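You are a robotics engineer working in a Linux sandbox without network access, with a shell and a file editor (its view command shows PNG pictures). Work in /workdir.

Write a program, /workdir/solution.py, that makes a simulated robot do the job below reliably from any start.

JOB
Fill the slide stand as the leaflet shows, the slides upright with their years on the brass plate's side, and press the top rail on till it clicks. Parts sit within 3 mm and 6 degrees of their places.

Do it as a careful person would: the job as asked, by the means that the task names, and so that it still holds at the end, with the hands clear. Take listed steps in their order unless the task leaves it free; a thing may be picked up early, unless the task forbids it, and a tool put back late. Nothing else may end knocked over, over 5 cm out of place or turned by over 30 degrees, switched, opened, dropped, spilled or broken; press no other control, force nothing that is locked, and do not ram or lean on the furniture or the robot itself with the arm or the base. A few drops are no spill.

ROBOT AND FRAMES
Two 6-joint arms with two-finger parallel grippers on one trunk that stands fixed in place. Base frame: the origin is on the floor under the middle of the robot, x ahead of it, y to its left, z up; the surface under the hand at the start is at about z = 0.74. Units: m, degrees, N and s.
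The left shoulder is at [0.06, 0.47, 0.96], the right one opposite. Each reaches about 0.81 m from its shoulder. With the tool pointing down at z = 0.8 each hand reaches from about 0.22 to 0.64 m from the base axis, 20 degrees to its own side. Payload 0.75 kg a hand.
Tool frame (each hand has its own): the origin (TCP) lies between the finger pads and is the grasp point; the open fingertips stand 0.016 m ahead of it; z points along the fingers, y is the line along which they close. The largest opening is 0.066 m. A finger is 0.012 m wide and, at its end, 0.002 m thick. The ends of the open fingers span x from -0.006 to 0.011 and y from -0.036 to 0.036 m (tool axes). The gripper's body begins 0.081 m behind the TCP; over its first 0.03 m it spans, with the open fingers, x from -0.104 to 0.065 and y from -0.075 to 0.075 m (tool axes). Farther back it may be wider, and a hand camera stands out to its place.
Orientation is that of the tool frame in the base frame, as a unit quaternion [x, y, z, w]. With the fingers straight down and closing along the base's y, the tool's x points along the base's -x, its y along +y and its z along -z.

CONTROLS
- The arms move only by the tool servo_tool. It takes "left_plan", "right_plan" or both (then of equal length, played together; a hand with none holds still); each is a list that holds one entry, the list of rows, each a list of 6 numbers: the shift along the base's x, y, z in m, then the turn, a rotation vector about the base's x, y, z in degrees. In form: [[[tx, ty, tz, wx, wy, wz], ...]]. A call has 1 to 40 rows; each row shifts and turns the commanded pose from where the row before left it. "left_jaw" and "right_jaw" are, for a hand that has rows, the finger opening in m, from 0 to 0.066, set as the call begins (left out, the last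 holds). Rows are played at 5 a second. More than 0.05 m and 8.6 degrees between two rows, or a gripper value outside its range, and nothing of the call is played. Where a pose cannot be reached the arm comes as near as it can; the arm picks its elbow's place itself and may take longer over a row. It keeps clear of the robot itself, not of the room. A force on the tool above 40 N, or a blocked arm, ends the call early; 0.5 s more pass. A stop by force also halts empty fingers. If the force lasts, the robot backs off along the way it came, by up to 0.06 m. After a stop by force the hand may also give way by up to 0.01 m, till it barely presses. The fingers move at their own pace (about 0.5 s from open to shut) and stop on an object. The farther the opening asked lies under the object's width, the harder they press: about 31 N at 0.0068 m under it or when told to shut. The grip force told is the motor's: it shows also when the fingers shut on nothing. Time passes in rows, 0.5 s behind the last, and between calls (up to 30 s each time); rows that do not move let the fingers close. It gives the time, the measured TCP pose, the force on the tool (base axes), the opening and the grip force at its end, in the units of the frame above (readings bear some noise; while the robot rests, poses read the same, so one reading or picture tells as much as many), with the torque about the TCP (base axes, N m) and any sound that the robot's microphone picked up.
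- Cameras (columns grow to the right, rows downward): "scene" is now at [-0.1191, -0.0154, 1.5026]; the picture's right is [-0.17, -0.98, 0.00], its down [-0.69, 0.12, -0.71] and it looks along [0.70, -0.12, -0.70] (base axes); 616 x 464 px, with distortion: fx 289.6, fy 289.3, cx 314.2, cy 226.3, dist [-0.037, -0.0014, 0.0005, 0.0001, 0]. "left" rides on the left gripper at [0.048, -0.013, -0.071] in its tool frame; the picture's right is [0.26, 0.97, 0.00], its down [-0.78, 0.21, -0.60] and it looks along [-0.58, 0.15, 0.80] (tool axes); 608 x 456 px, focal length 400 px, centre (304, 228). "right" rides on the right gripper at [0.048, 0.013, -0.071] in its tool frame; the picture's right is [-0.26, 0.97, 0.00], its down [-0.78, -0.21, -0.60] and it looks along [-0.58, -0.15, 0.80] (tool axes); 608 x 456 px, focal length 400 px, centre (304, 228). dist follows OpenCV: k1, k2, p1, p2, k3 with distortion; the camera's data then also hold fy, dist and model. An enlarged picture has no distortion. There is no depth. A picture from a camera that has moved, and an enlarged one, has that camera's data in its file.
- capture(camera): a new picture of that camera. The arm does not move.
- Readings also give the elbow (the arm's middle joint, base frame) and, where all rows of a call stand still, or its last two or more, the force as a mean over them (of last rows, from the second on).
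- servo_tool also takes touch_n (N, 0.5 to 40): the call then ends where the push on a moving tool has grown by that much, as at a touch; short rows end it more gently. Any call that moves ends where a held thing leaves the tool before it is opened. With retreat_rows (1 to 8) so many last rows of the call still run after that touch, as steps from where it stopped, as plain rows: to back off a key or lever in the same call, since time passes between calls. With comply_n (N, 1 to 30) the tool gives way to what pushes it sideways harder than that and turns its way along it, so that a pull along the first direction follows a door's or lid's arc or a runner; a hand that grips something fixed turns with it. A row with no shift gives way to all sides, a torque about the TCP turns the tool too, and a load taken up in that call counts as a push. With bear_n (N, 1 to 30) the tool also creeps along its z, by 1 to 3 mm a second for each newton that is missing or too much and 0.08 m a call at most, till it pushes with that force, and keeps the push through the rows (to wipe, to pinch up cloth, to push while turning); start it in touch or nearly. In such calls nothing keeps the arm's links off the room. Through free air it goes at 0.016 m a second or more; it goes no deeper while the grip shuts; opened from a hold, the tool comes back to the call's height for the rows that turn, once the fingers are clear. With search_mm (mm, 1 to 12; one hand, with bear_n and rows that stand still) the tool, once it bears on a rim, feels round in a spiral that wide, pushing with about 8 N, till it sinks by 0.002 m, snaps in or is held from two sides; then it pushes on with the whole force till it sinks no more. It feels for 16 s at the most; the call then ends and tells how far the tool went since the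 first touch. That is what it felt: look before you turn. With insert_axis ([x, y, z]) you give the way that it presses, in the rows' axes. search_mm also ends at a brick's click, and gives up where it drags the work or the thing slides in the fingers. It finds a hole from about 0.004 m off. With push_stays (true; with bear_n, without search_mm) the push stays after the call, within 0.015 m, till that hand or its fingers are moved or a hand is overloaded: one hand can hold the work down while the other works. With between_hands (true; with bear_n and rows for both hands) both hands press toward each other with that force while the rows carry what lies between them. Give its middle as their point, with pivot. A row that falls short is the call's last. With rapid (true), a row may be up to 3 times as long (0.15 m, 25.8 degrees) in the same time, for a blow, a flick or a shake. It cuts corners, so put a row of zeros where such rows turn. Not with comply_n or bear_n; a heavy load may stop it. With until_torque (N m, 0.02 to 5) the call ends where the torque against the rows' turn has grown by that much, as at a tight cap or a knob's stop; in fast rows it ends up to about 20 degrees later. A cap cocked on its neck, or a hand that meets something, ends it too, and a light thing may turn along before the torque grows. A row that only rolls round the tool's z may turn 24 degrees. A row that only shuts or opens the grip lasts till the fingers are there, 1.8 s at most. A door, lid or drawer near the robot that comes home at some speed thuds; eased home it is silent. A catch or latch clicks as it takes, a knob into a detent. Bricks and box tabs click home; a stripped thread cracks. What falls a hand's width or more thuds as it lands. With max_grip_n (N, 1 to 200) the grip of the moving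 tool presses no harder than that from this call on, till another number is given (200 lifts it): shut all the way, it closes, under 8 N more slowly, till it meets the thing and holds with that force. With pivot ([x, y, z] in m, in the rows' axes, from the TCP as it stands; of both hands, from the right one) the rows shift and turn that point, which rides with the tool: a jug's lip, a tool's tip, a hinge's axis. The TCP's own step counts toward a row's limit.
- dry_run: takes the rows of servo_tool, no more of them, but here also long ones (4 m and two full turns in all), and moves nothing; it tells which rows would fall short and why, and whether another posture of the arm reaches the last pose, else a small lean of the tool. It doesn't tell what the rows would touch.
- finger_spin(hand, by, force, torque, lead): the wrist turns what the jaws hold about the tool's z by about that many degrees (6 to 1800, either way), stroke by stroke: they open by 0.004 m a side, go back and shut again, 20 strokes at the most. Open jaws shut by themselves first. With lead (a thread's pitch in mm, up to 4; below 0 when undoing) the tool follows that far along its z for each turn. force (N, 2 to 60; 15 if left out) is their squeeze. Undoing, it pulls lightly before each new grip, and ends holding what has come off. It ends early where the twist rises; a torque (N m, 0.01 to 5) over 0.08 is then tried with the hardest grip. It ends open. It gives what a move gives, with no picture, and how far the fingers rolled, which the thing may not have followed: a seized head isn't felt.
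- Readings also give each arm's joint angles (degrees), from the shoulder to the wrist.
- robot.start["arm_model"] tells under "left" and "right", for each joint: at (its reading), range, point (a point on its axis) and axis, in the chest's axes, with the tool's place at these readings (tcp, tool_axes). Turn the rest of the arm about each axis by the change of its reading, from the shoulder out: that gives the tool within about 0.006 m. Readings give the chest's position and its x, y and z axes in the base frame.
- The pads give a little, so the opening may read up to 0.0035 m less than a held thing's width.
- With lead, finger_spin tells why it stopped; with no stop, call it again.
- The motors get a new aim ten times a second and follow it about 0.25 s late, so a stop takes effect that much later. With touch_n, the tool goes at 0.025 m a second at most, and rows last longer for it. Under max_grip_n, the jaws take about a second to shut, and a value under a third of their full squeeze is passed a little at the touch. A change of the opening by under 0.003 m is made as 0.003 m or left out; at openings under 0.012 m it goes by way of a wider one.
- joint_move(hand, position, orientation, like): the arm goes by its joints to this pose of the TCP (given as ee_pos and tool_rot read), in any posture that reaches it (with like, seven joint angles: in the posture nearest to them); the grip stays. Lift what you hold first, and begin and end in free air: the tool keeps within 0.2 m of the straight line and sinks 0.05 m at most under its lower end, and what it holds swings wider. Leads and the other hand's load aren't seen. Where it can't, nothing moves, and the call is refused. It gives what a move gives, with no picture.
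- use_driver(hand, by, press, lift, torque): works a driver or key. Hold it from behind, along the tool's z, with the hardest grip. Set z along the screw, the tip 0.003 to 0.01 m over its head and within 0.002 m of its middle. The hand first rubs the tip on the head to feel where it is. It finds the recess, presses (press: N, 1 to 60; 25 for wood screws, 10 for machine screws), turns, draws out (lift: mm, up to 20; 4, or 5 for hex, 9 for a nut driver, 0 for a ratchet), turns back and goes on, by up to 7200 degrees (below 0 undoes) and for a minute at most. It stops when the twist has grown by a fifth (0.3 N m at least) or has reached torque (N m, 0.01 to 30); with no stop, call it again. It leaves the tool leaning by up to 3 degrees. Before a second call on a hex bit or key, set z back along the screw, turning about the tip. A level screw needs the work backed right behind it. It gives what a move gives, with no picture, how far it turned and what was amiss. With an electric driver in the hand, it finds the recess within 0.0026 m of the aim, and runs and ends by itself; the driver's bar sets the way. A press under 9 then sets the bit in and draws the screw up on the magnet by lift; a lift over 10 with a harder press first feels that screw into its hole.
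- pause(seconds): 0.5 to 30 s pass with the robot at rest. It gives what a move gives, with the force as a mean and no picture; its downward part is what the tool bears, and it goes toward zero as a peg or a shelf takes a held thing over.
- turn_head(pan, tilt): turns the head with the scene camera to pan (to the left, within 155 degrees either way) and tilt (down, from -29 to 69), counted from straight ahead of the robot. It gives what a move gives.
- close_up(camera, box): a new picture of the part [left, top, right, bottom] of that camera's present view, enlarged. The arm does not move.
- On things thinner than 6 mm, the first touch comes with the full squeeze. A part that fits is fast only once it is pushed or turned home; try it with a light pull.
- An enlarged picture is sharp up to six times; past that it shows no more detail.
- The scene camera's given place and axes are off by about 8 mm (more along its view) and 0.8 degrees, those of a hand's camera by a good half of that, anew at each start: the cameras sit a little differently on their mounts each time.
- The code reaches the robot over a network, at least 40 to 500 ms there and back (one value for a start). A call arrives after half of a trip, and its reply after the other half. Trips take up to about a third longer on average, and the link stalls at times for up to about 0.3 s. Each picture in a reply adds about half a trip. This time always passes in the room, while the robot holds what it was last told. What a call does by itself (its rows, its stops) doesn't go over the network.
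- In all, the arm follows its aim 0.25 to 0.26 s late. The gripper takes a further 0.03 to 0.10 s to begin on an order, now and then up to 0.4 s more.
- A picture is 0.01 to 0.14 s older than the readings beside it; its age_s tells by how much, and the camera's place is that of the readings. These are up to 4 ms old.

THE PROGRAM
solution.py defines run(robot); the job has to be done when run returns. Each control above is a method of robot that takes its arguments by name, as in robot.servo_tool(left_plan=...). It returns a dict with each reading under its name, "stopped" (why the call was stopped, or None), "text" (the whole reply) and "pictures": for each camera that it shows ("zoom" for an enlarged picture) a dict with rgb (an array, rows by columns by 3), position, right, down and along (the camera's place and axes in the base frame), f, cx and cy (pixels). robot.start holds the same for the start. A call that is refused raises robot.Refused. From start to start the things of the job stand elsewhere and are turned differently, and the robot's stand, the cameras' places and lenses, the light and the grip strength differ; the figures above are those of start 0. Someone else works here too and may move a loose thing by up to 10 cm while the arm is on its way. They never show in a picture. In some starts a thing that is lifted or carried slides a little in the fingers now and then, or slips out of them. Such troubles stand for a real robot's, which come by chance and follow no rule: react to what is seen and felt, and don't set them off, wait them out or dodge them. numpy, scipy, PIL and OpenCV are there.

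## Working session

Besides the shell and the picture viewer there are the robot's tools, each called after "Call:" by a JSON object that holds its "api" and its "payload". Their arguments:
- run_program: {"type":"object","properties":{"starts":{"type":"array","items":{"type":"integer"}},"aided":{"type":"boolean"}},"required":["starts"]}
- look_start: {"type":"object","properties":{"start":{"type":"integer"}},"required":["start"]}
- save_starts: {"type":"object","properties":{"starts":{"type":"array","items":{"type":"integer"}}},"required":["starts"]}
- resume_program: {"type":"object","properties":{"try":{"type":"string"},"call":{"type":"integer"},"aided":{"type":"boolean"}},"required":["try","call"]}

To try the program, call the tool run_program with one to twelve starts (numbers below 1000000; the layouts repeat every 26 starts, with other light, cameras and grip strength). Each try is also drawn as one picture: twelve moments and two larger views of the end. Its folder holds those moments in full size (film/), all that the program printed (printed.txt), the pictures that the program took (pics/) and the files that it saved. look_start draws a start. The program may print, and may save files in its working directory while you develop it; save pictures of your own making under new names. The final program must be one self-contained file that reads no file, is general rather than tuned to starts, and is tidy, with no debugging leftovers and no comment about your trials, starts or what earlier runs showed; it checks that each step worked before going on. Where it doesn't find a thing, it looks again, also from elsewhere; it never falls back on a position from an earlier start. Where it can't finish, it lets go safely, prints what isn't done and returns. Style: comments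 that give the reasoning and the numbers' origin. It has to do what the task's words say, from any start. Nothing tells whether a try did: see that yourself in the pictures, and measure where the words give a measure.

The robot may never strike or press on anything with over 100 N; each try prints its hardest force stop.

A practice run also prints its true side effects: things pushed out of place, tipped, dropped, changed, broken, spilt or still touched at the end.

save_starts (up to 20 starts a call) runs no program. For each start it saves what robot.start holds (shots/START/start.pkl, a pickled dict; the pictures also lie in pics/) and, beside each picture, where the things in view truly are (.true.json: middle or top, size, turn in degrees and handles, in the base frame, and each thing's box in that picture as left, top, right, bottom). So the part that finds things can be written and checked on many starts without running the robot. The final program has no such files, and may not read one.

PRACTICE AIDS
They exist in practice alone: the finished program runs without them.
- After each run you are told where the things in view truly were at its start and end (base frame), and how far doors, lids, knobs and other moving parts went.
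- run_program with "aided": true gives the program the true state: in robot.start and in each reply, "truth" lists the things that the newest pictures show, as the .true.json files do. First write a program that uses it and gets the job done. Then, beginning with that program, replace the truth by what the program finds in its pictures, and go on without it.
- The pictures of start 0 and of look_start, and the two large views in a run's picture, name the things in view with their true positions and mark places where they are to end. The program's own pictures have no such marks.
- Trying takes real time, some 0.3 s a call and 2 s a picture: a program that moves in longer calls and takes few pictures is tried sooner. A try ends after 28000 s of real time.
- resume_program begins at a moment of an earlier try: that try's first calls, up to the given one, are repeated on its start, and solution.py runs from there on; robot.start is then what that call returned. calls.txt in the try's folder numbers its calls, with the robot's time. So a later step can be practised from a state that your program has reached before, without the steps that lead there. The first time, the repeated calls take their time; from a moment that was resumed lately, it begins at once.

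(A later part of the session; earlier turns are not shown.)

```bash
cd /workdir; cat src/c_arm.py
```

```text
# --------------------------------------------------------------------------------------
# The arms
# --------------------------------------------------------------------------------------
SHOULDER = {"left": np.array([0.06, 0.47, 0.96]), "right": np.array([0.06, -0.47, 0.96])}
UPPER_ARM, FOREARM, HAND = 0.3058, 0.3, 0.2     # from the arm model in robot.start
UPPER_ARM_BEND = 11.2                           # degrees; the elbow stands ahead of the upper arm
STRETCH = 0.6                                   # shoulder to wrist, with the arm all but straight
# The joints' ranges; the wrist stays 15 degrees bent, as it would flip over when straight.
LIMITS = np.array([[-170, -90, 0, -100, 15, -175], [170, 70, 160, 100, 126, 175]])
STIFFNESS = np.array([150, 280, 250, 50, 150, 10])      # N m per radian, from pushes against a stop
OPEN = 0.066
CLEAR = 0.965       # TCP height at which a hanging slide passes the posts (0.872) with 4 cm to spare


class Trouble(Exception):
    """A step did not work out; the text says how."""


class Dropped(Trouble):
    def __init__(self, thing):
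        super().__init__(f"the {thing.name} slipped out of the fingers")
        self.thing = thing


def posture(side, T):
    """Shoulder-to-wrist distance and the six joint angles (elbow up) for tool poses."""
    wrist = T[..., :3, 3] - HAND * T[..., :3, 2] - SHOULDER[side]
    stretch, (x, y, z) = norm(wrist, axis=-1), np.moveaxis(wrist, -1, 0)
    waist, slope = np.arctan2(y, x), np.arctan2(np.hypot(x, y), z)
    upper, fore = (np.arccos(np.clip((a * a + stretch ** 2 - b * b) / (2 * a * stretch), -1, 1))
                   for a, b in ((UPPER_ARM, FOREARM), (FOREARM, UPPER_ARM)))
    shoulder, pitch = slope - upper - np.radians(UPPER_ARM_BEND), slope + fore
    along = np.stack([np.cos(waist) * np.sin(pitch), np.sin(waist) * np.sin(pitch), np.cos(pitch)], -1)
    across = np.stack([-np.sin(waist), np.cos(waist), 0 * waist], -1)
    M = np.stack([np.cross(across, along), across, along], -2) @ T[..., :3, :3]     # tool in forearm axes
    return stretch, np.degrees([waist, shoulder, pitch - shoulder, np.arctan2(M[..., 1, 2], M[..., 0, 2]),
                                np.arccos(np.clip(M[..., 2, 2], -1, 1)), np.arctan2(M[..., 2, 1], -M[..., 2, 0])])


def tool_pose(side, q):
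    """The tool pose for six joint angles."""
    return (shift(*SHOULDER[side]) @ turn("z", q[0]) @ turn("y", q[1] + UPPER_ARM_BEND) @ shift(z=UPPER_ARM)
            @ turn("y", q[2] - UPPER_ARM_BEND) @ shift(z=FOREARM)
            @ turn("z", q[3]) @ turn("y", q[4]) @ turn("z", q[5]) @ shift(z=HAND))


def slack(side, T):
    """How far (m) a pose is inside the arm's range; a degree counts as 3 mm. The straighter the
    wrist, the farther its two rolling joints must go to turn the tool by a degree."""
    stretch, q = posture(side, T)
    degrees = np.minimum(q.T - LIMITS[0], LIMITS[1] - q.T).T
    degrees[[3, 5]] *= np.sin(np.radians(q[4]))
    return np.minimum(STRETCH - stretch, 0.003 * degrees.min(0))


def joints(side, T):
    """The joint angles for T, or for a pose near it that is within the arm's range."""
    wrist = T[:3, 3] - HAND * T[:3, 2] - SHOULDER[side]
    excess = max(1 - np.sqrt((STRETCH - 0.008) ** 2 - wrist[2] ** 2) / norm(wrist[:2]), 0)
    return np.clip(posture(side, shift(*-excess * wrist[:2]) @ T)[1], LIMITS[0] + 2, LIMITS[1] - 2)


def route(side, A, B, step, degrees=7.5):
    """Poses along the straight way from A to B; the wrist rolls the way round that is open."""
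    axis = np.cross(A[:3, 2], B[:3, 2])
    tilt = axis * np.arctan2(norm(axis), A[:3, 2] @ B[:3, 2]) / max(norm(axis), 1e-9)
    roll = yaw_of(inv(nudge(A, np.r_[0, 0, 0, tilt])) @ B)
    roll += 360 * round((posture(side, B)[1][5] - posture(side, A)[1][5] - roll) / 360)
    d = np.r_[B[:3, 3] - A[:3, 3], tilt]
    n = int(np.ceil(max(norm(d[:3]) / step, np.hypot(np.degrees(norm(tilt)), roll) / degrees, 0.1)))
    return [nudge(A, d * s) @ turn("z", roll * s) for s in np.arange(1, n + 1) / n]


def at_height(T, z):
    return shift(z=z - T[2, 3]) @ T


def swing(side, A, B):
    """Poses from A to B by even steps of the joints, which unlike the straight way never leave
    the arm's range. None is lower than both ends."""
    a, b, d = joints(side, A), joints(side, B), gap(B, A)
    n = int(max(norm(d[:3]) / 0.038, np.degrees(norm(d[3:])) / 7.5, np.abs(b - a).max() / 8)) + 1
    poses = [tool_pose(side, q) for q in np.linspace(a, b, n + 1)[1:]]
    return [at_height(T, max(T[2, 3], min(A[2, 3], B[2, 3]))) for T in poses]


class Link:
    """The robot and its newest readings."""

    def __init__(self, robot):
        self.robot, self.now, self.clicks = robot, robot.start, 0

    def call(self, control, **arguments):
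        reply = getattr(self.robot, control)(**arguments)
        if "left_ee_pos" in reply:
            self.now = reply
        self.clicks += bool(re.search("heard:.*(snap|click)", reply["text"]))
        return reply


class Arm:
    """One arm. Three poses of its tool are kept apart: the commanded one, the one the motors
    read (joint friction lies between the two), and the true one, which only the camera shows.
    All targets given to the methods are true poses."""

    def __init__(self, link, side):
        self.link, self.side = link, side
        self.sense = np.zeros(6)                            # which way each joint last moved
        self.resume()
        self.errors = []                                    # (reading, true pose less reading)
        self.load = self.held = self.span = None            # what it carries, its pose in the hand, its width
        picture = link.now["pictures"][side]
        self.mount = inv(self.read) @ camera_pose(picture)
        self.cast = colour_cast(picture["rgb"])
        self.home = pose(DOWN, (0.28, 0.44 * np.sign(SHOULDER[side][1]), 1.06))

    def reading(self, name):
        return self.link.now[f"{self.side}_{name}"]

    @property
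    def read(self):
        return pose(Rotation.from_quat(self.reading("tool_rot")).as_matrix(), self.reading("ee_pos"))

    def error(self, T):
        """True pose less reading near T, from the looks taken so far: near and recent ones
        count most. Unseen errors are taken to be zero."""
        total, weights = np.zeros(6), 1e-5
        for age, (where, error) in enumerate(reversed(self.errors)):
            d = gap(T, nudge(where, error))
            weight = 0.7 ** min(age, 6) / (0.03 + norm(d[:3]) / 0.05 + norm(d[3:]) / 0.4) ** 3
            total, weights = total + weight * error, weights + weight
        return total / weights

    @property
    def true(self):
        if self.errors and np.array_equal(self.errors[-1][0], self.read):
            return nudge(*self.errors[-1])
        return nudge(self.read, self.error(nudge(self.read, self.error(self.read))))

    def learn(self, true):
        self.errors = [e for e in self.errors if not np.array_equal(e[0], self.read)]
        self.errors.append((self.read, gap(true, self.read)))

    def to_reading(self, T):
        return nudge(T, -self.error(T))

    def slack(self, T):
        """As slack(), for true poses that lie close together."""
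        error = self.error(np.reshape(T, (-1, 4, 4))[0])
        read = np.array(T)
        read[..., :3, :3] = Rotation.from_rotvec(-error[3:]).as_matrix() @ read[..., :3, :3]
        read[..., :3, 3] -= error[:3]
        return slack(self.side, read)

    def lead(self, q):
        """The command at which the joints come to rest at q. Each stops short on the side it
        came from; the shoulder's friction and sag grow with the arm's reach. (Degrees, measured
        by stepping the joints to and fro.)"""
        reach = UPPER_ARM * np.sin(np.radians(q[1] + UPPER_ARM_BEND)) + FOREARM * np.sin(np.radians(q[1] + q[2]))
        friction = np.array([0.1, 0.15 + 1.35 * reach, 0.45, 0.18, 0.25, 0.1])
        return tool_pose(self.side, q + friction * self.sense + [0, 1.3 - 3.7 * reach, 0.15, 0, -0.9, 0])

    def play(self, readings, jaw=None, touching=False, **options):
        """Leads the tool through these poses, as they are to be read; without any it holds still.
        A stop that was not asked for is trouble."""
        rows, q = [], posture(self.side, self.aim)[1]
        for k, T in enumerate(readings):
            before, q = q, joints(self.side, T)
            self.sense = np.clip(self.sense + (q - before) / 0.1, -1, 1)
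            # A first row takes up the friction, so that all joints set off together.
            for command in [self.lead(before)] * (k == 0) + [self.lead(q)]:
                d = gap(command, self.command)
                n = int(max(norm(d[:3]) / 0.049, np.degrees(norm(d[3:])) / 8.5)) + 1
                rows += [[*(d[:3] / n).tolist(), *np.degrees(d[3:] / n).tolist()]] * n
                self.command = command
        if jaw is not None:
            options[self.side + "_jaw"] = float(jaw)
        rows = rows or [[0.0] * 6] * 3
        for first in range(0, len(rows), 40):
            reply = self.link.call("servo_tool", **{self.side + "_plan": [rows[first:first + 40]]}, **options)
            if self.load and self.reading("width") < self.span - 0.003:
                lost, self.load = self.load, None
                self.resume()
                raise Dropped(lost)
            if reply["stopped"]:
                self.resume()
                if "touch_n" in options:
                    return reply
                raise Trouble(f"the {self.side} arm was stopped: {reply['stopped']}")
            if "out of reach" in reply["text"]:     # the robot has then cut the command short
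                self.resume()
                if norm(gap(self.read, tool_pose(self.side, q)) / spread(25, 10)) > 1:
                    raise Trouble(f"the {self.side} arm fell short of its aim")
                return reply
        if touching:
            self.aim = readings[-1] if readings else self.aim
        elif readings:      # a third of each miss is noise, which must not be chased
            self.aim = self.read
            self.command = nudge(self.command, 0.7 * gap(self.lead(posture(self.side, self.aim)[1]), self.command))
        return reply

    def resume(self):
        """Takes the command to be where the tool stands."""
        self.aim = self.read
        self.command = self.lead(posture(self.side, self.aim)[1])

    def grip(self, jaw, **options):
        self.play([], jaw, **options)
        return self.reading("width")

    def carry_off(self, thing):
        self.load, self.held, self.span = thing, inv(self.true) @ thing.T, self.reading("width")

    def glide(self, *targets, step=0.035, **options):
        poses = [self.aim]
        for T in targets:
            poses += route(self.side, poses[-1], self.to_reading(T), step)
        return self.play(poses[1:], **options)

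    def move_by(self, x=0.0, y=0.0, z=0.0, step=0.01, **options):
        return self.play(route(self.side, self.aim, shift(x, y, z) @ self.aim, step), **options)

    def travel(self, *targets, **options):
        """Up to the clear height, across by way of the targets, and down to the last."""
        targets = [self.to_reading(T) for T in targets]
        above = [at_height(T, max(T[2, 3], CLEAR)) for T in (self.aim, *targets)]
        across = [T for A, B in zip(above, above[1:]) for T in swing(self.side, A, B)]
        self.play(route(self.side, self.aim, above[0], 0.035) + across
                  + route(self.side, above[-1], targets[-1], 0.035), **options)

    def relax(self):
        """Brings the command to where the tool stands, so that it neither pushes nor pulls."""
        self.aim, self.sense = self.read, np.zeros(6)
        self.play([self.aim], touching=True)

    def give(self):
        """The joints are springs: so far must the command be moved for the tool to lift with 1 N
        and to do nothing else. (A command that is merely higher also pulls sideways.)"""
        q = posture(self.side, self.read)[1]
        J = np.array([gap(tool_pose(self.side, q + e), self.read) for e in 0.1 * np.eye(6)]).T / np.radians(0.1)
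        return J @ (J[2] / STIFFNESS)

    def press(self, is_done):
        """Pushes straight down, harder and harder till is_done(), and lets up again."""
        start, give, trim = self.read, self.give(), np.zeros(6)
        for force in range(4, 37, 3):
            if is_done() or self.reading("force")[2] > 33:      # the robot stops at 40 N
                break
            self.play(route(self.side, self.aim, nudge(start, trim - force * give), 0.004), touching=True)
            trim[:2] -= gap(self.read, start)[:2]
            trace("press", force, gap(self.read, start), self.reading("force"))
        self.play(route(self.side, self.aim, at_height(start, self.read[2, 3]), 0.008), touching=True)
        return is_done()

    def park(self):
        if norm(self.read[:3, 3] - self.home[:3, 3]) > 0.04:
            try:
                self.travel(self.home)
            except Trouble:
                if self.read[2, 3] > CLEAR - 0.03:      # in free air the robot may find its own way
                    self.link.call("joint_move", hand=self.side, position=self.home[:3, 3].tolist(),
                                   orientation=Rotation.from_matrix(DOWN).as_quat().tolist())
                    self.resume()
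                raise

    def settle(self, target, within=0.001, **options):
        """Moves slowly to the target, and again while the reading is off it."""
        wanted = self.to_reading(target)
        for _ in range(3):
            self.play(route(self.side, self.aim, wanted, 0.012), **options)
            miss = gap(wanted, self.read)
            if norm(miss[:2]) < within and abs(miss[2]) < 2 * within:
                break
        return miss

    def feel_table(self):
        """Lowers the hand in small steps till a fingertip meets the table, which tells its true
        height. The force reading is mostly friction, so the sign is that the hand stays behind."""
        for _ in range(8):
            self.move_by(z=-0.004, step=0.004, touching=True)
            if self.read[2, 3] - self.aim[2, 3] > 0.004:
                tips = np.vstack([carry(self.true, part.corners) for part in finger_parts(self.reading("width"))])
                trace("felt", float(1e3 * (tips[:, 2].min() - TABLE)))
                return self.learn(shift(z=TABLE - tips[:, 2].min()) @ self.true)
        raise Trouble("the table is not felt")

    def fingers(self, tool):
        return Thing("fingers", finger_parts(self.reading("width")), tool)

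    def look(self):
        picture = self.link.call("capture", camera=self.side)["pictures"][self.side]
        view = View(picture, self.cast, self.true @ self.mount)
        view.hide(self.fingers(self.true))
        return view

    def find_mount(self):
        """The camera sits up to 12 mm off its given place; the fingers' outline shows where."""
        view = self.look()
        view.T, view.free[:] = self.mount, 1
        fingers, sigma = [self.fingers(np.eye(4))], spread([4, 4, 7], 0.25)
        fits = [fit_wide(view, fingers, [], self.mount, sigma)]
        fits += [Fit([view], fingers, [], self.mount, sigma, [0, 0, z, 0, 0, 0]).refine((30, 20, 10, 6, 3, 2))
                 for z in (-0.012, 0, 0.012)]
        fit = max(fits, key=lambda f: f.score)
        if fit.good(0.7):
            self.mount = inv(fit.motion) @ self.mount
        return fit.good(0.7)

    def locate(self, view, things, others=(), mm=7.0, degrees=3.0):
        """Fits the things in the hand camera's view and learns from that where the hand truly
        is. Returns the fit, or None if the things are not where they should be."""
        tool, sigma = self.true, spread(mm, degrees)
        fit = fit_either(view, things, others, tool, sigma, sigma)
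        if things[0].parts is RAIL:
            fit = slid_along(fit, things[0].T)
        trace("locate", view, fit)
        if not fit.good():
            return None
        self.learn(inv(fit.motion) @ tool)
        view.T = self.true @ self.mount
        return fit
```

```bash
cd /workdir; cat src/d_plan.py; cat src/e_scene.py
```

```text
# --------------------------------------------------------------------------------------
# Grips (the tool's pose in the frame of the thing), and ways across the table
# --------------------------------------------------------------------------------------
STAND_BULK = [(0.12, 0.045, BASE_TOP), (0.1, 0.011, POST_TOP + RAIL_TOP - RAIL_SKIRT)]
RAIL_BULK = [(0.1, 0.011, RAIL_TOP)]
HOLDER_BULK = [(0.072, 0.06, 0.018), (0.064, 0.037, 0.008 + SIDE)]
# The underside of the gripper's body, as the task gives it.
BODY = np.array([(x, y, -0.081) for x in np.linspace(-0.104, 0.065, 7) for y in np.linspace(-0.075, 0.075, 7)])
# The free table top: its front edge is at x = 0.19, and the leaflet stands behind x = 0.75.
ROOM = np.array([[0.2, -0.52], [0.74, 0.52]])


def slide_grip(tilt):
    """A slide is taken by its side edges, with the camera on the year's side: from there it
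    sees both the slide and the posts. The grip is 29 mm deep, which leaves 21 mm to go into the
    grooves. Tilting towards the camera's side adds reach."""
    return shift(z=0.002) @ turn("x", tilt) @ turn("z", 90) @ pose(DOWN) @ shift(-0.003, 0, -0.011)


def top_grip(x, z, spin, tilt, roll=0):
    """A grip from above with the pads' middle at (x, 0, z). At spin 0 and 180 the jaws close
    across the thing; tilt turns about the line of closing, roll turns that line out of level."""
    return (shift(x, 0, z) @ turn("x", roll) @ turn("z", spin) @ pose(DOWN) @ turn("y", tilt)
            @ shift(-0.003, 0, -0.011))


def top_grips(xs, z, spins, tilts, rolls=(0,)):
    """Grips with their drawbacks: upright ones near the middle guide a thing best."""
    return [(top_grip(x, z + abs(roll) / 3000, spin, tilt, roll), abs(x) / 0.03 + abs(tilt) / 25 + abs(roll) / 4)
            for x, spin, tilt, roll in itertools.product(xs, spins, tilts, rolls)]


TILTS = (0, -15, 15, -30, 30, -45, 45)
POST_GRIPS = top_grips(PITCH * np.array([-1.5, -0.5, 0.5, 1.5]), POST_TOP - 0.022, (0, 180), TILTS)
BARE_POST_GRIPS = top_grips(PITCH * np.array([-1.5, -0.5, 0.5, 1.5]), POST_TOP - 0.022, (0, 90, 180, 270), TILTS)
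RAIL_GRIPS = top_grips((0, -0.04, 0.04, -0.08, 0.08), 0.012, (0, 180), TILTS, (0, -16, 16))
CAPPING_GRIPS = top_grips((0, -0.015, 0.015), 0.009, (0, 180), (0, -10, 10, -20, 20, -30, 30))
CAP = shift(z=POST_TOP - RAIL_SKIRT)    # the rail's place on the stand
CAPPED_GRIPS = [(CAP @ G, cost) for G, cost in top_grips((0, -0.04, 0.04, -0.085, 0.085), 0.009, (0, 180), TILTS)]


def clearance(T, points, things):
    """How far points of the tool keep from things, for tool poses T."""
    points, least = points @ np.swapaxes(T[..., :3, :3], -1, -2) + T[..., None, :3, 3], np.inf
    for thing in things:
        local = carry(inv(thing.T), points)
        local[..., :2] = np.abs(local[..., :2])
        for box in thing.bulk:
            least = np.minimum(least, (local - box).max(-1).min(-1))
    return least


def body_clearance(T, things):
    """How far the gripper's body keeps from the table and from things."""
    return np.minimum((T[..., 2, :3] @ BODY.T).min(-1) + T[..., 2, 3] - TABLE, clearance(T, BODY, things))


def hand_clearance(T, other):
    """The gap between two hands, each taken as a ball round its fingers and one round its body."""
    balls = (((0, 0, -0.02, 1), 0.045), ((-0.02, 0, -0.11, 1), 0.115))
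    return np.min([norm(T @ a - other @ b, axis=-1) - r - s for a, r in balls for b, s in balls], axis=0)


def finger_clearance(T, opening, things):
    corners = np.array([part.corners for part in finger_parts(opening)])
    points = [corners[:, :4] + s * (corners[:, 4:] - corners[:, :4]) for s in np.linspace(0, 1, 6)]
    return clearance(T, np.reshape(points, (-1, 3)), things)


class Floor:
    """All the ways in which one thing can lie on the table, in steps of 15 mm and 7.5 degrees,
    and the cheapest way to slide it to each of them."""

    def __init__(self, thing, obstacles, grips, arms):
        self.x, self.y = (p + 0.015 * np.arange(*np.round((ends - p) / 0.015)) for p, ends in zip(thing.T[:2, 3], ROOM.T))
        self.yaw = yaw_of(thing.T) + 7.5 * np.arange(48)
        self.places = np.stack(np.meshgrid(self.x, self.y, self.yaw, indexing="ij"), -1)
        room = self.room(thing, obstacles)
        in_reach = False
        for wrist in np.unique(np.round([carry(G, [0, 0, -HAND]) for G, _ in grips], 2), axis=0):
            x, y, z = self.where(wrist)
            for sx, sy, sz in (SHOULDER[arm.side] for arm in arms):
                in_reach = in_reach | ((x - sx) ** 2 + (y - sy) ** 2 < 0.585 ** 2 - (z - sz) ** 2)
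        index = np.arange(room.size).reshape(room.shape)
        start = index[np.abs(self.x - thing.T[0, 3]).argmin(), np.abs(self.y - thing.T[1, 3]).argmin(), 0]
        passable = (room > 0.001) & in_reach | (index == start)
        passable[[0, -1]] = passable[:, [0, -1]] = False
        # A step costs its length, times a toll that grows steeply near other things.
        toll, edges = 1 + (0.02 / (room.ravel() + 0.001)) ** 2, []
        for step in list(itertools.product((-1, 0, 1), repeat=3))[:13]:
            both = passable & np.roll(passable, step, (0, 1, 2))
            a, b = index[both], np.roll(index, step, (0, 1, 2))[both]
            edges.append((norm(np.multiply(step, [0.015, 0.015, 0.011])) * (toll[a] + toll[b]) / 2, a, b))
        cost, a, b = map(np.concatenate, zip(*edges))
        graph = coo_matrix((cost, (a, b)), shape=(index.size,) * 2)
        self.cost, self.previous = dijkstra(graph, False, start, return_predecessors=True)

    def where(self, point):
        """x, y and z of a point of the thing, as arrays that broadcast over all places."""
        x, y, z = (on_table(0, 0, self.yaw)[:, :3] @ [*point, 1]).T
        return self.x[:, None, None] + x, self.y[:, None] + y, z

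    def room(self, thing, obstacles, pixel=0.002):
        """Per place, the gap between the thing's rim and the obstacles or the table's rim."""
        free = np.zeros(((ROOM[1] - ROOM[0]) / pixel).astype(int)[::-1], np.uint8)
        free[1:-1, 1:-1] = 1
        for other in obstacles:
            corners = carry(other.T, np.array([(1, 1, 0), (1, -1, 0), (-1, -1, 0), (-1, 1, 0)]) * other.bulk[0])
            cv2.fillConvexPoly(free, ((corners[:, :2] - ROOM[0]) / pixel).round().astype(np.int32), 0)
        distance = cv2.distanceTransform(free, cv2.DIST_L2, 5).T * pixel
        (a, b, _), room = thing.bulk[0], np.inf
        for x, y in itertools.product(np.linspace(-a, a, 17), np.linspace(-b, b, 2 + int(b / 0.009))):
            if abs(x) == a or abs(y) == b:
                cells = zip(self.where((x, y, 0)), ROOM[0], distance.shape)
                room = np.minimum(room, distance[tuple(((p - low) / pixel).round().astype(int).clip(0, n - 1) for p, low, n in cells)])
        return room

    def way(self, penalty):
        """The poses on the way to the place where cost and penalty are least, or None. The
        penalty is a function of poses; the cheapest places are asked first."""
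        places = self.places.reshape(-1, 3)
        order = np.argsort(self.cost)[:np.isfinite(self.cost).sum()]
        least, nodes = np.inf, None
        for first in range(0, len(order), 1500):
            batch = order[first:first + 1500]
            if self.cost[batch[0]] < least:
                total = self.cost[batch] + penalty(on_table(*places[batch].T))
                if total.min() < least:
                    least, nodes = total.min(), [batch[total.argmin()]]
        if nodes is None:
            return None
        while self.previous[nodes[-1]] >= 0:
            nodes.append(self.previous[nodes[-1]])
        places = places[nodes[::-1]]
        places[:, 2] = np.degrees(np.unwrap(np.radians(places[:, 2])))
        places[1:-1] = uniform_filter1d(places, 3, axis=0)[1:-1]
        return on_table(*places.T)


# --------------------------------------------------------------------------------------
# The survey with the head camera
# --------------------------------------------------------------------------------------
FIELD = np.array([[0.1, -0.62], [0.9, 0.62]])   # the part of the table's plane that is searched
CELL = 0.004


def lattice(xs, ys, zs):
    return np.array(list(itertools.product(xs, ys, zs)), float)


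def rim(x, y, z):
    """Points round a rectangle with half sizes x and y, 2 cm apart."""
    xs, ys = (np.linspace(-a, a, 2 + int(a / 0.01)) for a in (x, y))
    return np.vstack([lattice(xs, (-y, y), [z]), lattice((-x, x), ys, [z])])


# What is expected at points of each thing: (kind of surface, weight, points).
PATTERN = {
    "stand": [("dark wood", 1, rim(0.11, 0.035, 0.02)), ("wood", -0.5, rim(0.138, 0.063, 0.012)),
              ("black", 0.7, lattice(PITCH * np.array([-1.5, -0.5, 0.5, 1.5]), [0], (0.05, 0.085, 0.12)))],
    "holder": [("bright", 1, rim(0.066, 0.054, 0.014)), ("light wood", 0.7, rim(0.04, 0.012, 0.016)),
               ("wood", -0.8, rim(0.086, 0.074, 0.012))],
    "rail": [("black", 1.2, lattice(np.linspace(-0.094, 0.094, 17), (-0.003, 0.003), [0.012])),
             ("bare", 0.6, rim(0.116, 0.026, 0.012))],
}


def surfaces(view):
    """Per kind of surface, how much each pixel looks like it (0 to 1). The table is the
    brightest thing on it, so closing the picture's dark spots leaves the light that falls there."""
    span = int(0.17 * view.f)
    shade = cv2.morphologyEx(view.light, cv2.MORPH_CLOSE, np.ones((span, span))) - view.light
    red, blue = np.moveaxis(view.hue, 2, 0)
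    wood = np.clip((red - blue - 0.1) / 0.25, 0, 1) * (blue < 0.05)
    reddish = np.clip((red + 0.4 * blue - 0.12) / 0.12, 0, 1)
    black = np.clip((shade - 0.35) / 0.5, 0, 1) * np.clip((0.35 - norm(view.hue, axis=2)) / 0.15, 0, 1)
    vivid = np.clip((norm(view.hue, axis=2) - 0.15) / 0.15, 0, 1)
    return {"wood": wood, "dark wood": wood * reddish, "light wood": wood * (1 - reddish), "black": black,
            "bright": vivid * (1 - 0.6 * wood * reddish),
            "bare": np.clip((0.6 - shade) / 0.3, 0, 1) * (1 - wood)}


def likely_places(view, pattern, count, margin=40):
    """The poses on the table at which a pattern matches best, no two within 11 cm."""
    kinds, (xs, ys) = surfaces(view), (np.arange(*ends, CELL) for ends in FIELD.T)
    layers = []
    for kind, weight, points in pattern:
        for z in np.unique(points[:, 2]):
            pixels = view.project(np.stack(np.meshgrid(xs, ys, TABLE + z, indexing="ij"), -1)[:, :, 0])
            plan = view.at(kinds[kind].astype(np.float32), pixels) * view.shows(pixels) * weight / len(points)
            layers.append((np.pad(plan, margin), points[points[:, 2] == z]))
    yaws = np.arange(0, 180, 4)
    match = np.zeros((len(yaws), len(xs), len(ys)), np.float32)
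    for total, yaw in zip(match, yaws):
        for plan, points in layers:
            for i, j in (carry(turn("z", yaw), points)[:, :2] / CELL).round().astype(int) + margin:
                total += plan[i:i + len(xs), j:j + len(ys)]
    match[:, (xs < 0.22) | (xs > 0.8)] = -9
    places = []
    for _ in range(count):
        k, i, j = np.unravel_index(match.argmax(), match.shape)
        places.append((on_table(xs[i], ys[j], yaws[k]), match[k, i, j]))
        match[:, np.hypot(xs[:, None] - xs[i], ys - ys[j]) < 0.11] = -9
    return places


def fit_on_table(view, things, yaws):
    """The best fit of things, the first of which carries the others, turned by one of the yaws."""
    frame, fits = things[0].T, []
    for yaw in yaws:
        turned = [Thing(t.name, t.parts, frame @ turn("z", yaw) @ inv(frame) @ t.T) for t in things]
        fits.append(fit_wide(view, turned, [], frame, spread([12, 12, 14], [0.9, 0.9, 7]), 24))
        if fits[-1].good(0.74, 120):
            break
    return max(fits, key=lambda fit: fit.score)


def levelling(eye, poses):
    """The head camera's pose is off by about 8 mm and 0.8 degrees. Things that it sees at these
    poses lie on the table: this motion (a turn about the camera, and a lift) puts them there."""
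    points = np.vstack([carry(T, lattice((-0.08, 0.08), (-0.04, 0.04), [0])) for T in poses])
    a, b, _ = np.linalg.lstsq(np.c_[points[:, :2], np.ones(len(points))], points[:, 2], rcond=None)[0]
    motion = shift(*eye) @ nudge(np.eye(4), np.array([0, 0, 0, -b, a, 0])) @ shift(*-eye)
    return shift(z=TABLE - carry(motion, points)[:, 2].mean()) @ motion


def grounded(eye, T):
    """Pose T moved along the line of sight, which a picture tells least well, onto the table."""
    return flattened(shift(*(T[:3, 3] - eye) * (TABLE - T[2, 3]) / (T[2, 3] - eye[2])) @ T)


def sample(view, image, thing, points, others=()):
    """The image's values at those of a thing's points that nothing hides."""
    points = carry(thing.T, points)
    rays, pixels = points - view.T[:3, 3], view.project(points)
    shown = view.shows(pixels) & (first_hit(view, [thing, *others], rays)[0] > 1 - 0.002 / norm(rays, axis=1))
    return view.at(image, pixels)[shown]


def frame_points(side):
    """Points on a slide's frame: its top edge, and a 6 mm band round the face on that side."""
    along = np.linspace(-0.022, 0.022, 9)
    return np.vstack([lattice(along, [0], [SIDE / 2]), lattice((-0.022, 0.022), [0.0015 * side], along),
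                      lattice(along, [0.0015 * side], (-0.022, 0.023))])


def colour_match(view, T, colour, others):
    """The share of the visible frame of a slide at T that has this colour (nan if it is hidden)."""
    side = np.sign(carry(inv(T), view.T[:3, 3])[1])
    hues = sample(view, view.hue, Thing(colour, SLIDE[colour], T), frame_points(side), others)
    nearest = np.argmin([norm(hues - np.float32(h), axis=1) for h in (HUE[colour], *HUE.values(), *WOOD_HUES)], axis=0)
    return np.mean(nearest == 0) if len(hues) > 5 else np.nan


def plate_side(view, stand, others):
    """+1 if the brass plate is on the stand's -y side as it should be, -1 if it is on the other,
    0 if this view cannot tell. The plate is 80 mm long and less red than the wood beside it."""
    eye = carry(inv(stand.T), view.T[:3, 3])
    side = np.sign(eye[1])
    face = lattice(np.linspace(-0.033, 0.033, 23), [0.0448 * side], (0.008, 0.011, 0.014))
    beside = np.vstack([face * [0.7, 1, 1] + [x, 0, 0] for x in (-0.075, 0.075)])
    brass, wood = (sample(view, view.hue[..., 0], stand, points, others) for points in (face, beside))
    pixels_high = 0.012 * view.f * (abs(eye[1]) - 0.0448) / norm(eye) ** 2
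    if pixels_high < 5 or min(len(brass), len(wood)) < 30:
        return 0
    contrast = np.median(wood) - np.median(brass)
    trace("plate", side, float(pixels_high), float(contrast))
    return -side if contrast > 0.08 else side if contrast < 0.04 else 0


def year_contrast(view, slide):
    """How much the brightness varies on the band of a slide where the year should stand."""
    light = sample(view, view.light, slide, lattice(np.linspace(-0.012, 0.012, 40), [-0.0015], (0.0165, 0.018, 0.0195)))
    return np.ptp(np.percentile(light, (10, 90))) if len(light) > 60 else np.nan


class Head:
    """The head camera, turned to the table."""

    def __init__(self, link):
        self.link = link
        link.call("turn_head", pan=0, tilt=50)
        self.cast = np.zeros(3)
        self.full = View(link.call("capture", camera="scene")["pictures"]["scene"], self.cast)

    def zoom(self, points):
        pixels, size = self.full.project(points), self.full.size
        half = np.clip(np.max(np.ptp(pixels, axis=0) / size), 1 / 6, 1) * size / 2
        middle = np.clip((pixels.min(0) + pixels.max(0)) / 2, half, size - half)
        box = np.r_[middle - half, middle + half].round().astype(int).tolist()
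        return self.link.call("close_up", camera="scene", box=box)["pictures"]["zoom"]

    def overview(self):
        picture = self.zoom(lattice(*ROOM.T, [TABLE]))
        self.cast = colour_cast(picture["rgb"])
        return View(picture, self.cast)

    def find(self, overview, name, parts, count=1):
        """(pose, enlarged view) for that many things of a kind: the likeliest places in the
        overview are enlarged until the model fits."""
        found, corners = [], np.vstack([part.corners for part in parts])
        for T, _ in likely_places(overview, PATTERN[name], count + 2):
            view = View(self.zoom(np.vstack([carry(shift(x, y) @ T, corners)
                                             for x in (-0.025, 0.025) for y in (-0.025, 0.025)])), self.cast)
            fit = fit_on_table(view, [Thing(name, parts, T)], (0, 90, 25, 115, 65, 155) if name == "holder" else (0, 15, -15))
            trace("survey", view, fit)
            if fit.good(0.55, 80):
                found.append((fit.motion @ fit.things[0].T, view))
            if len(found) == count:
                return found
        raise Trouble(f"the head camera does not find the {name}")
```

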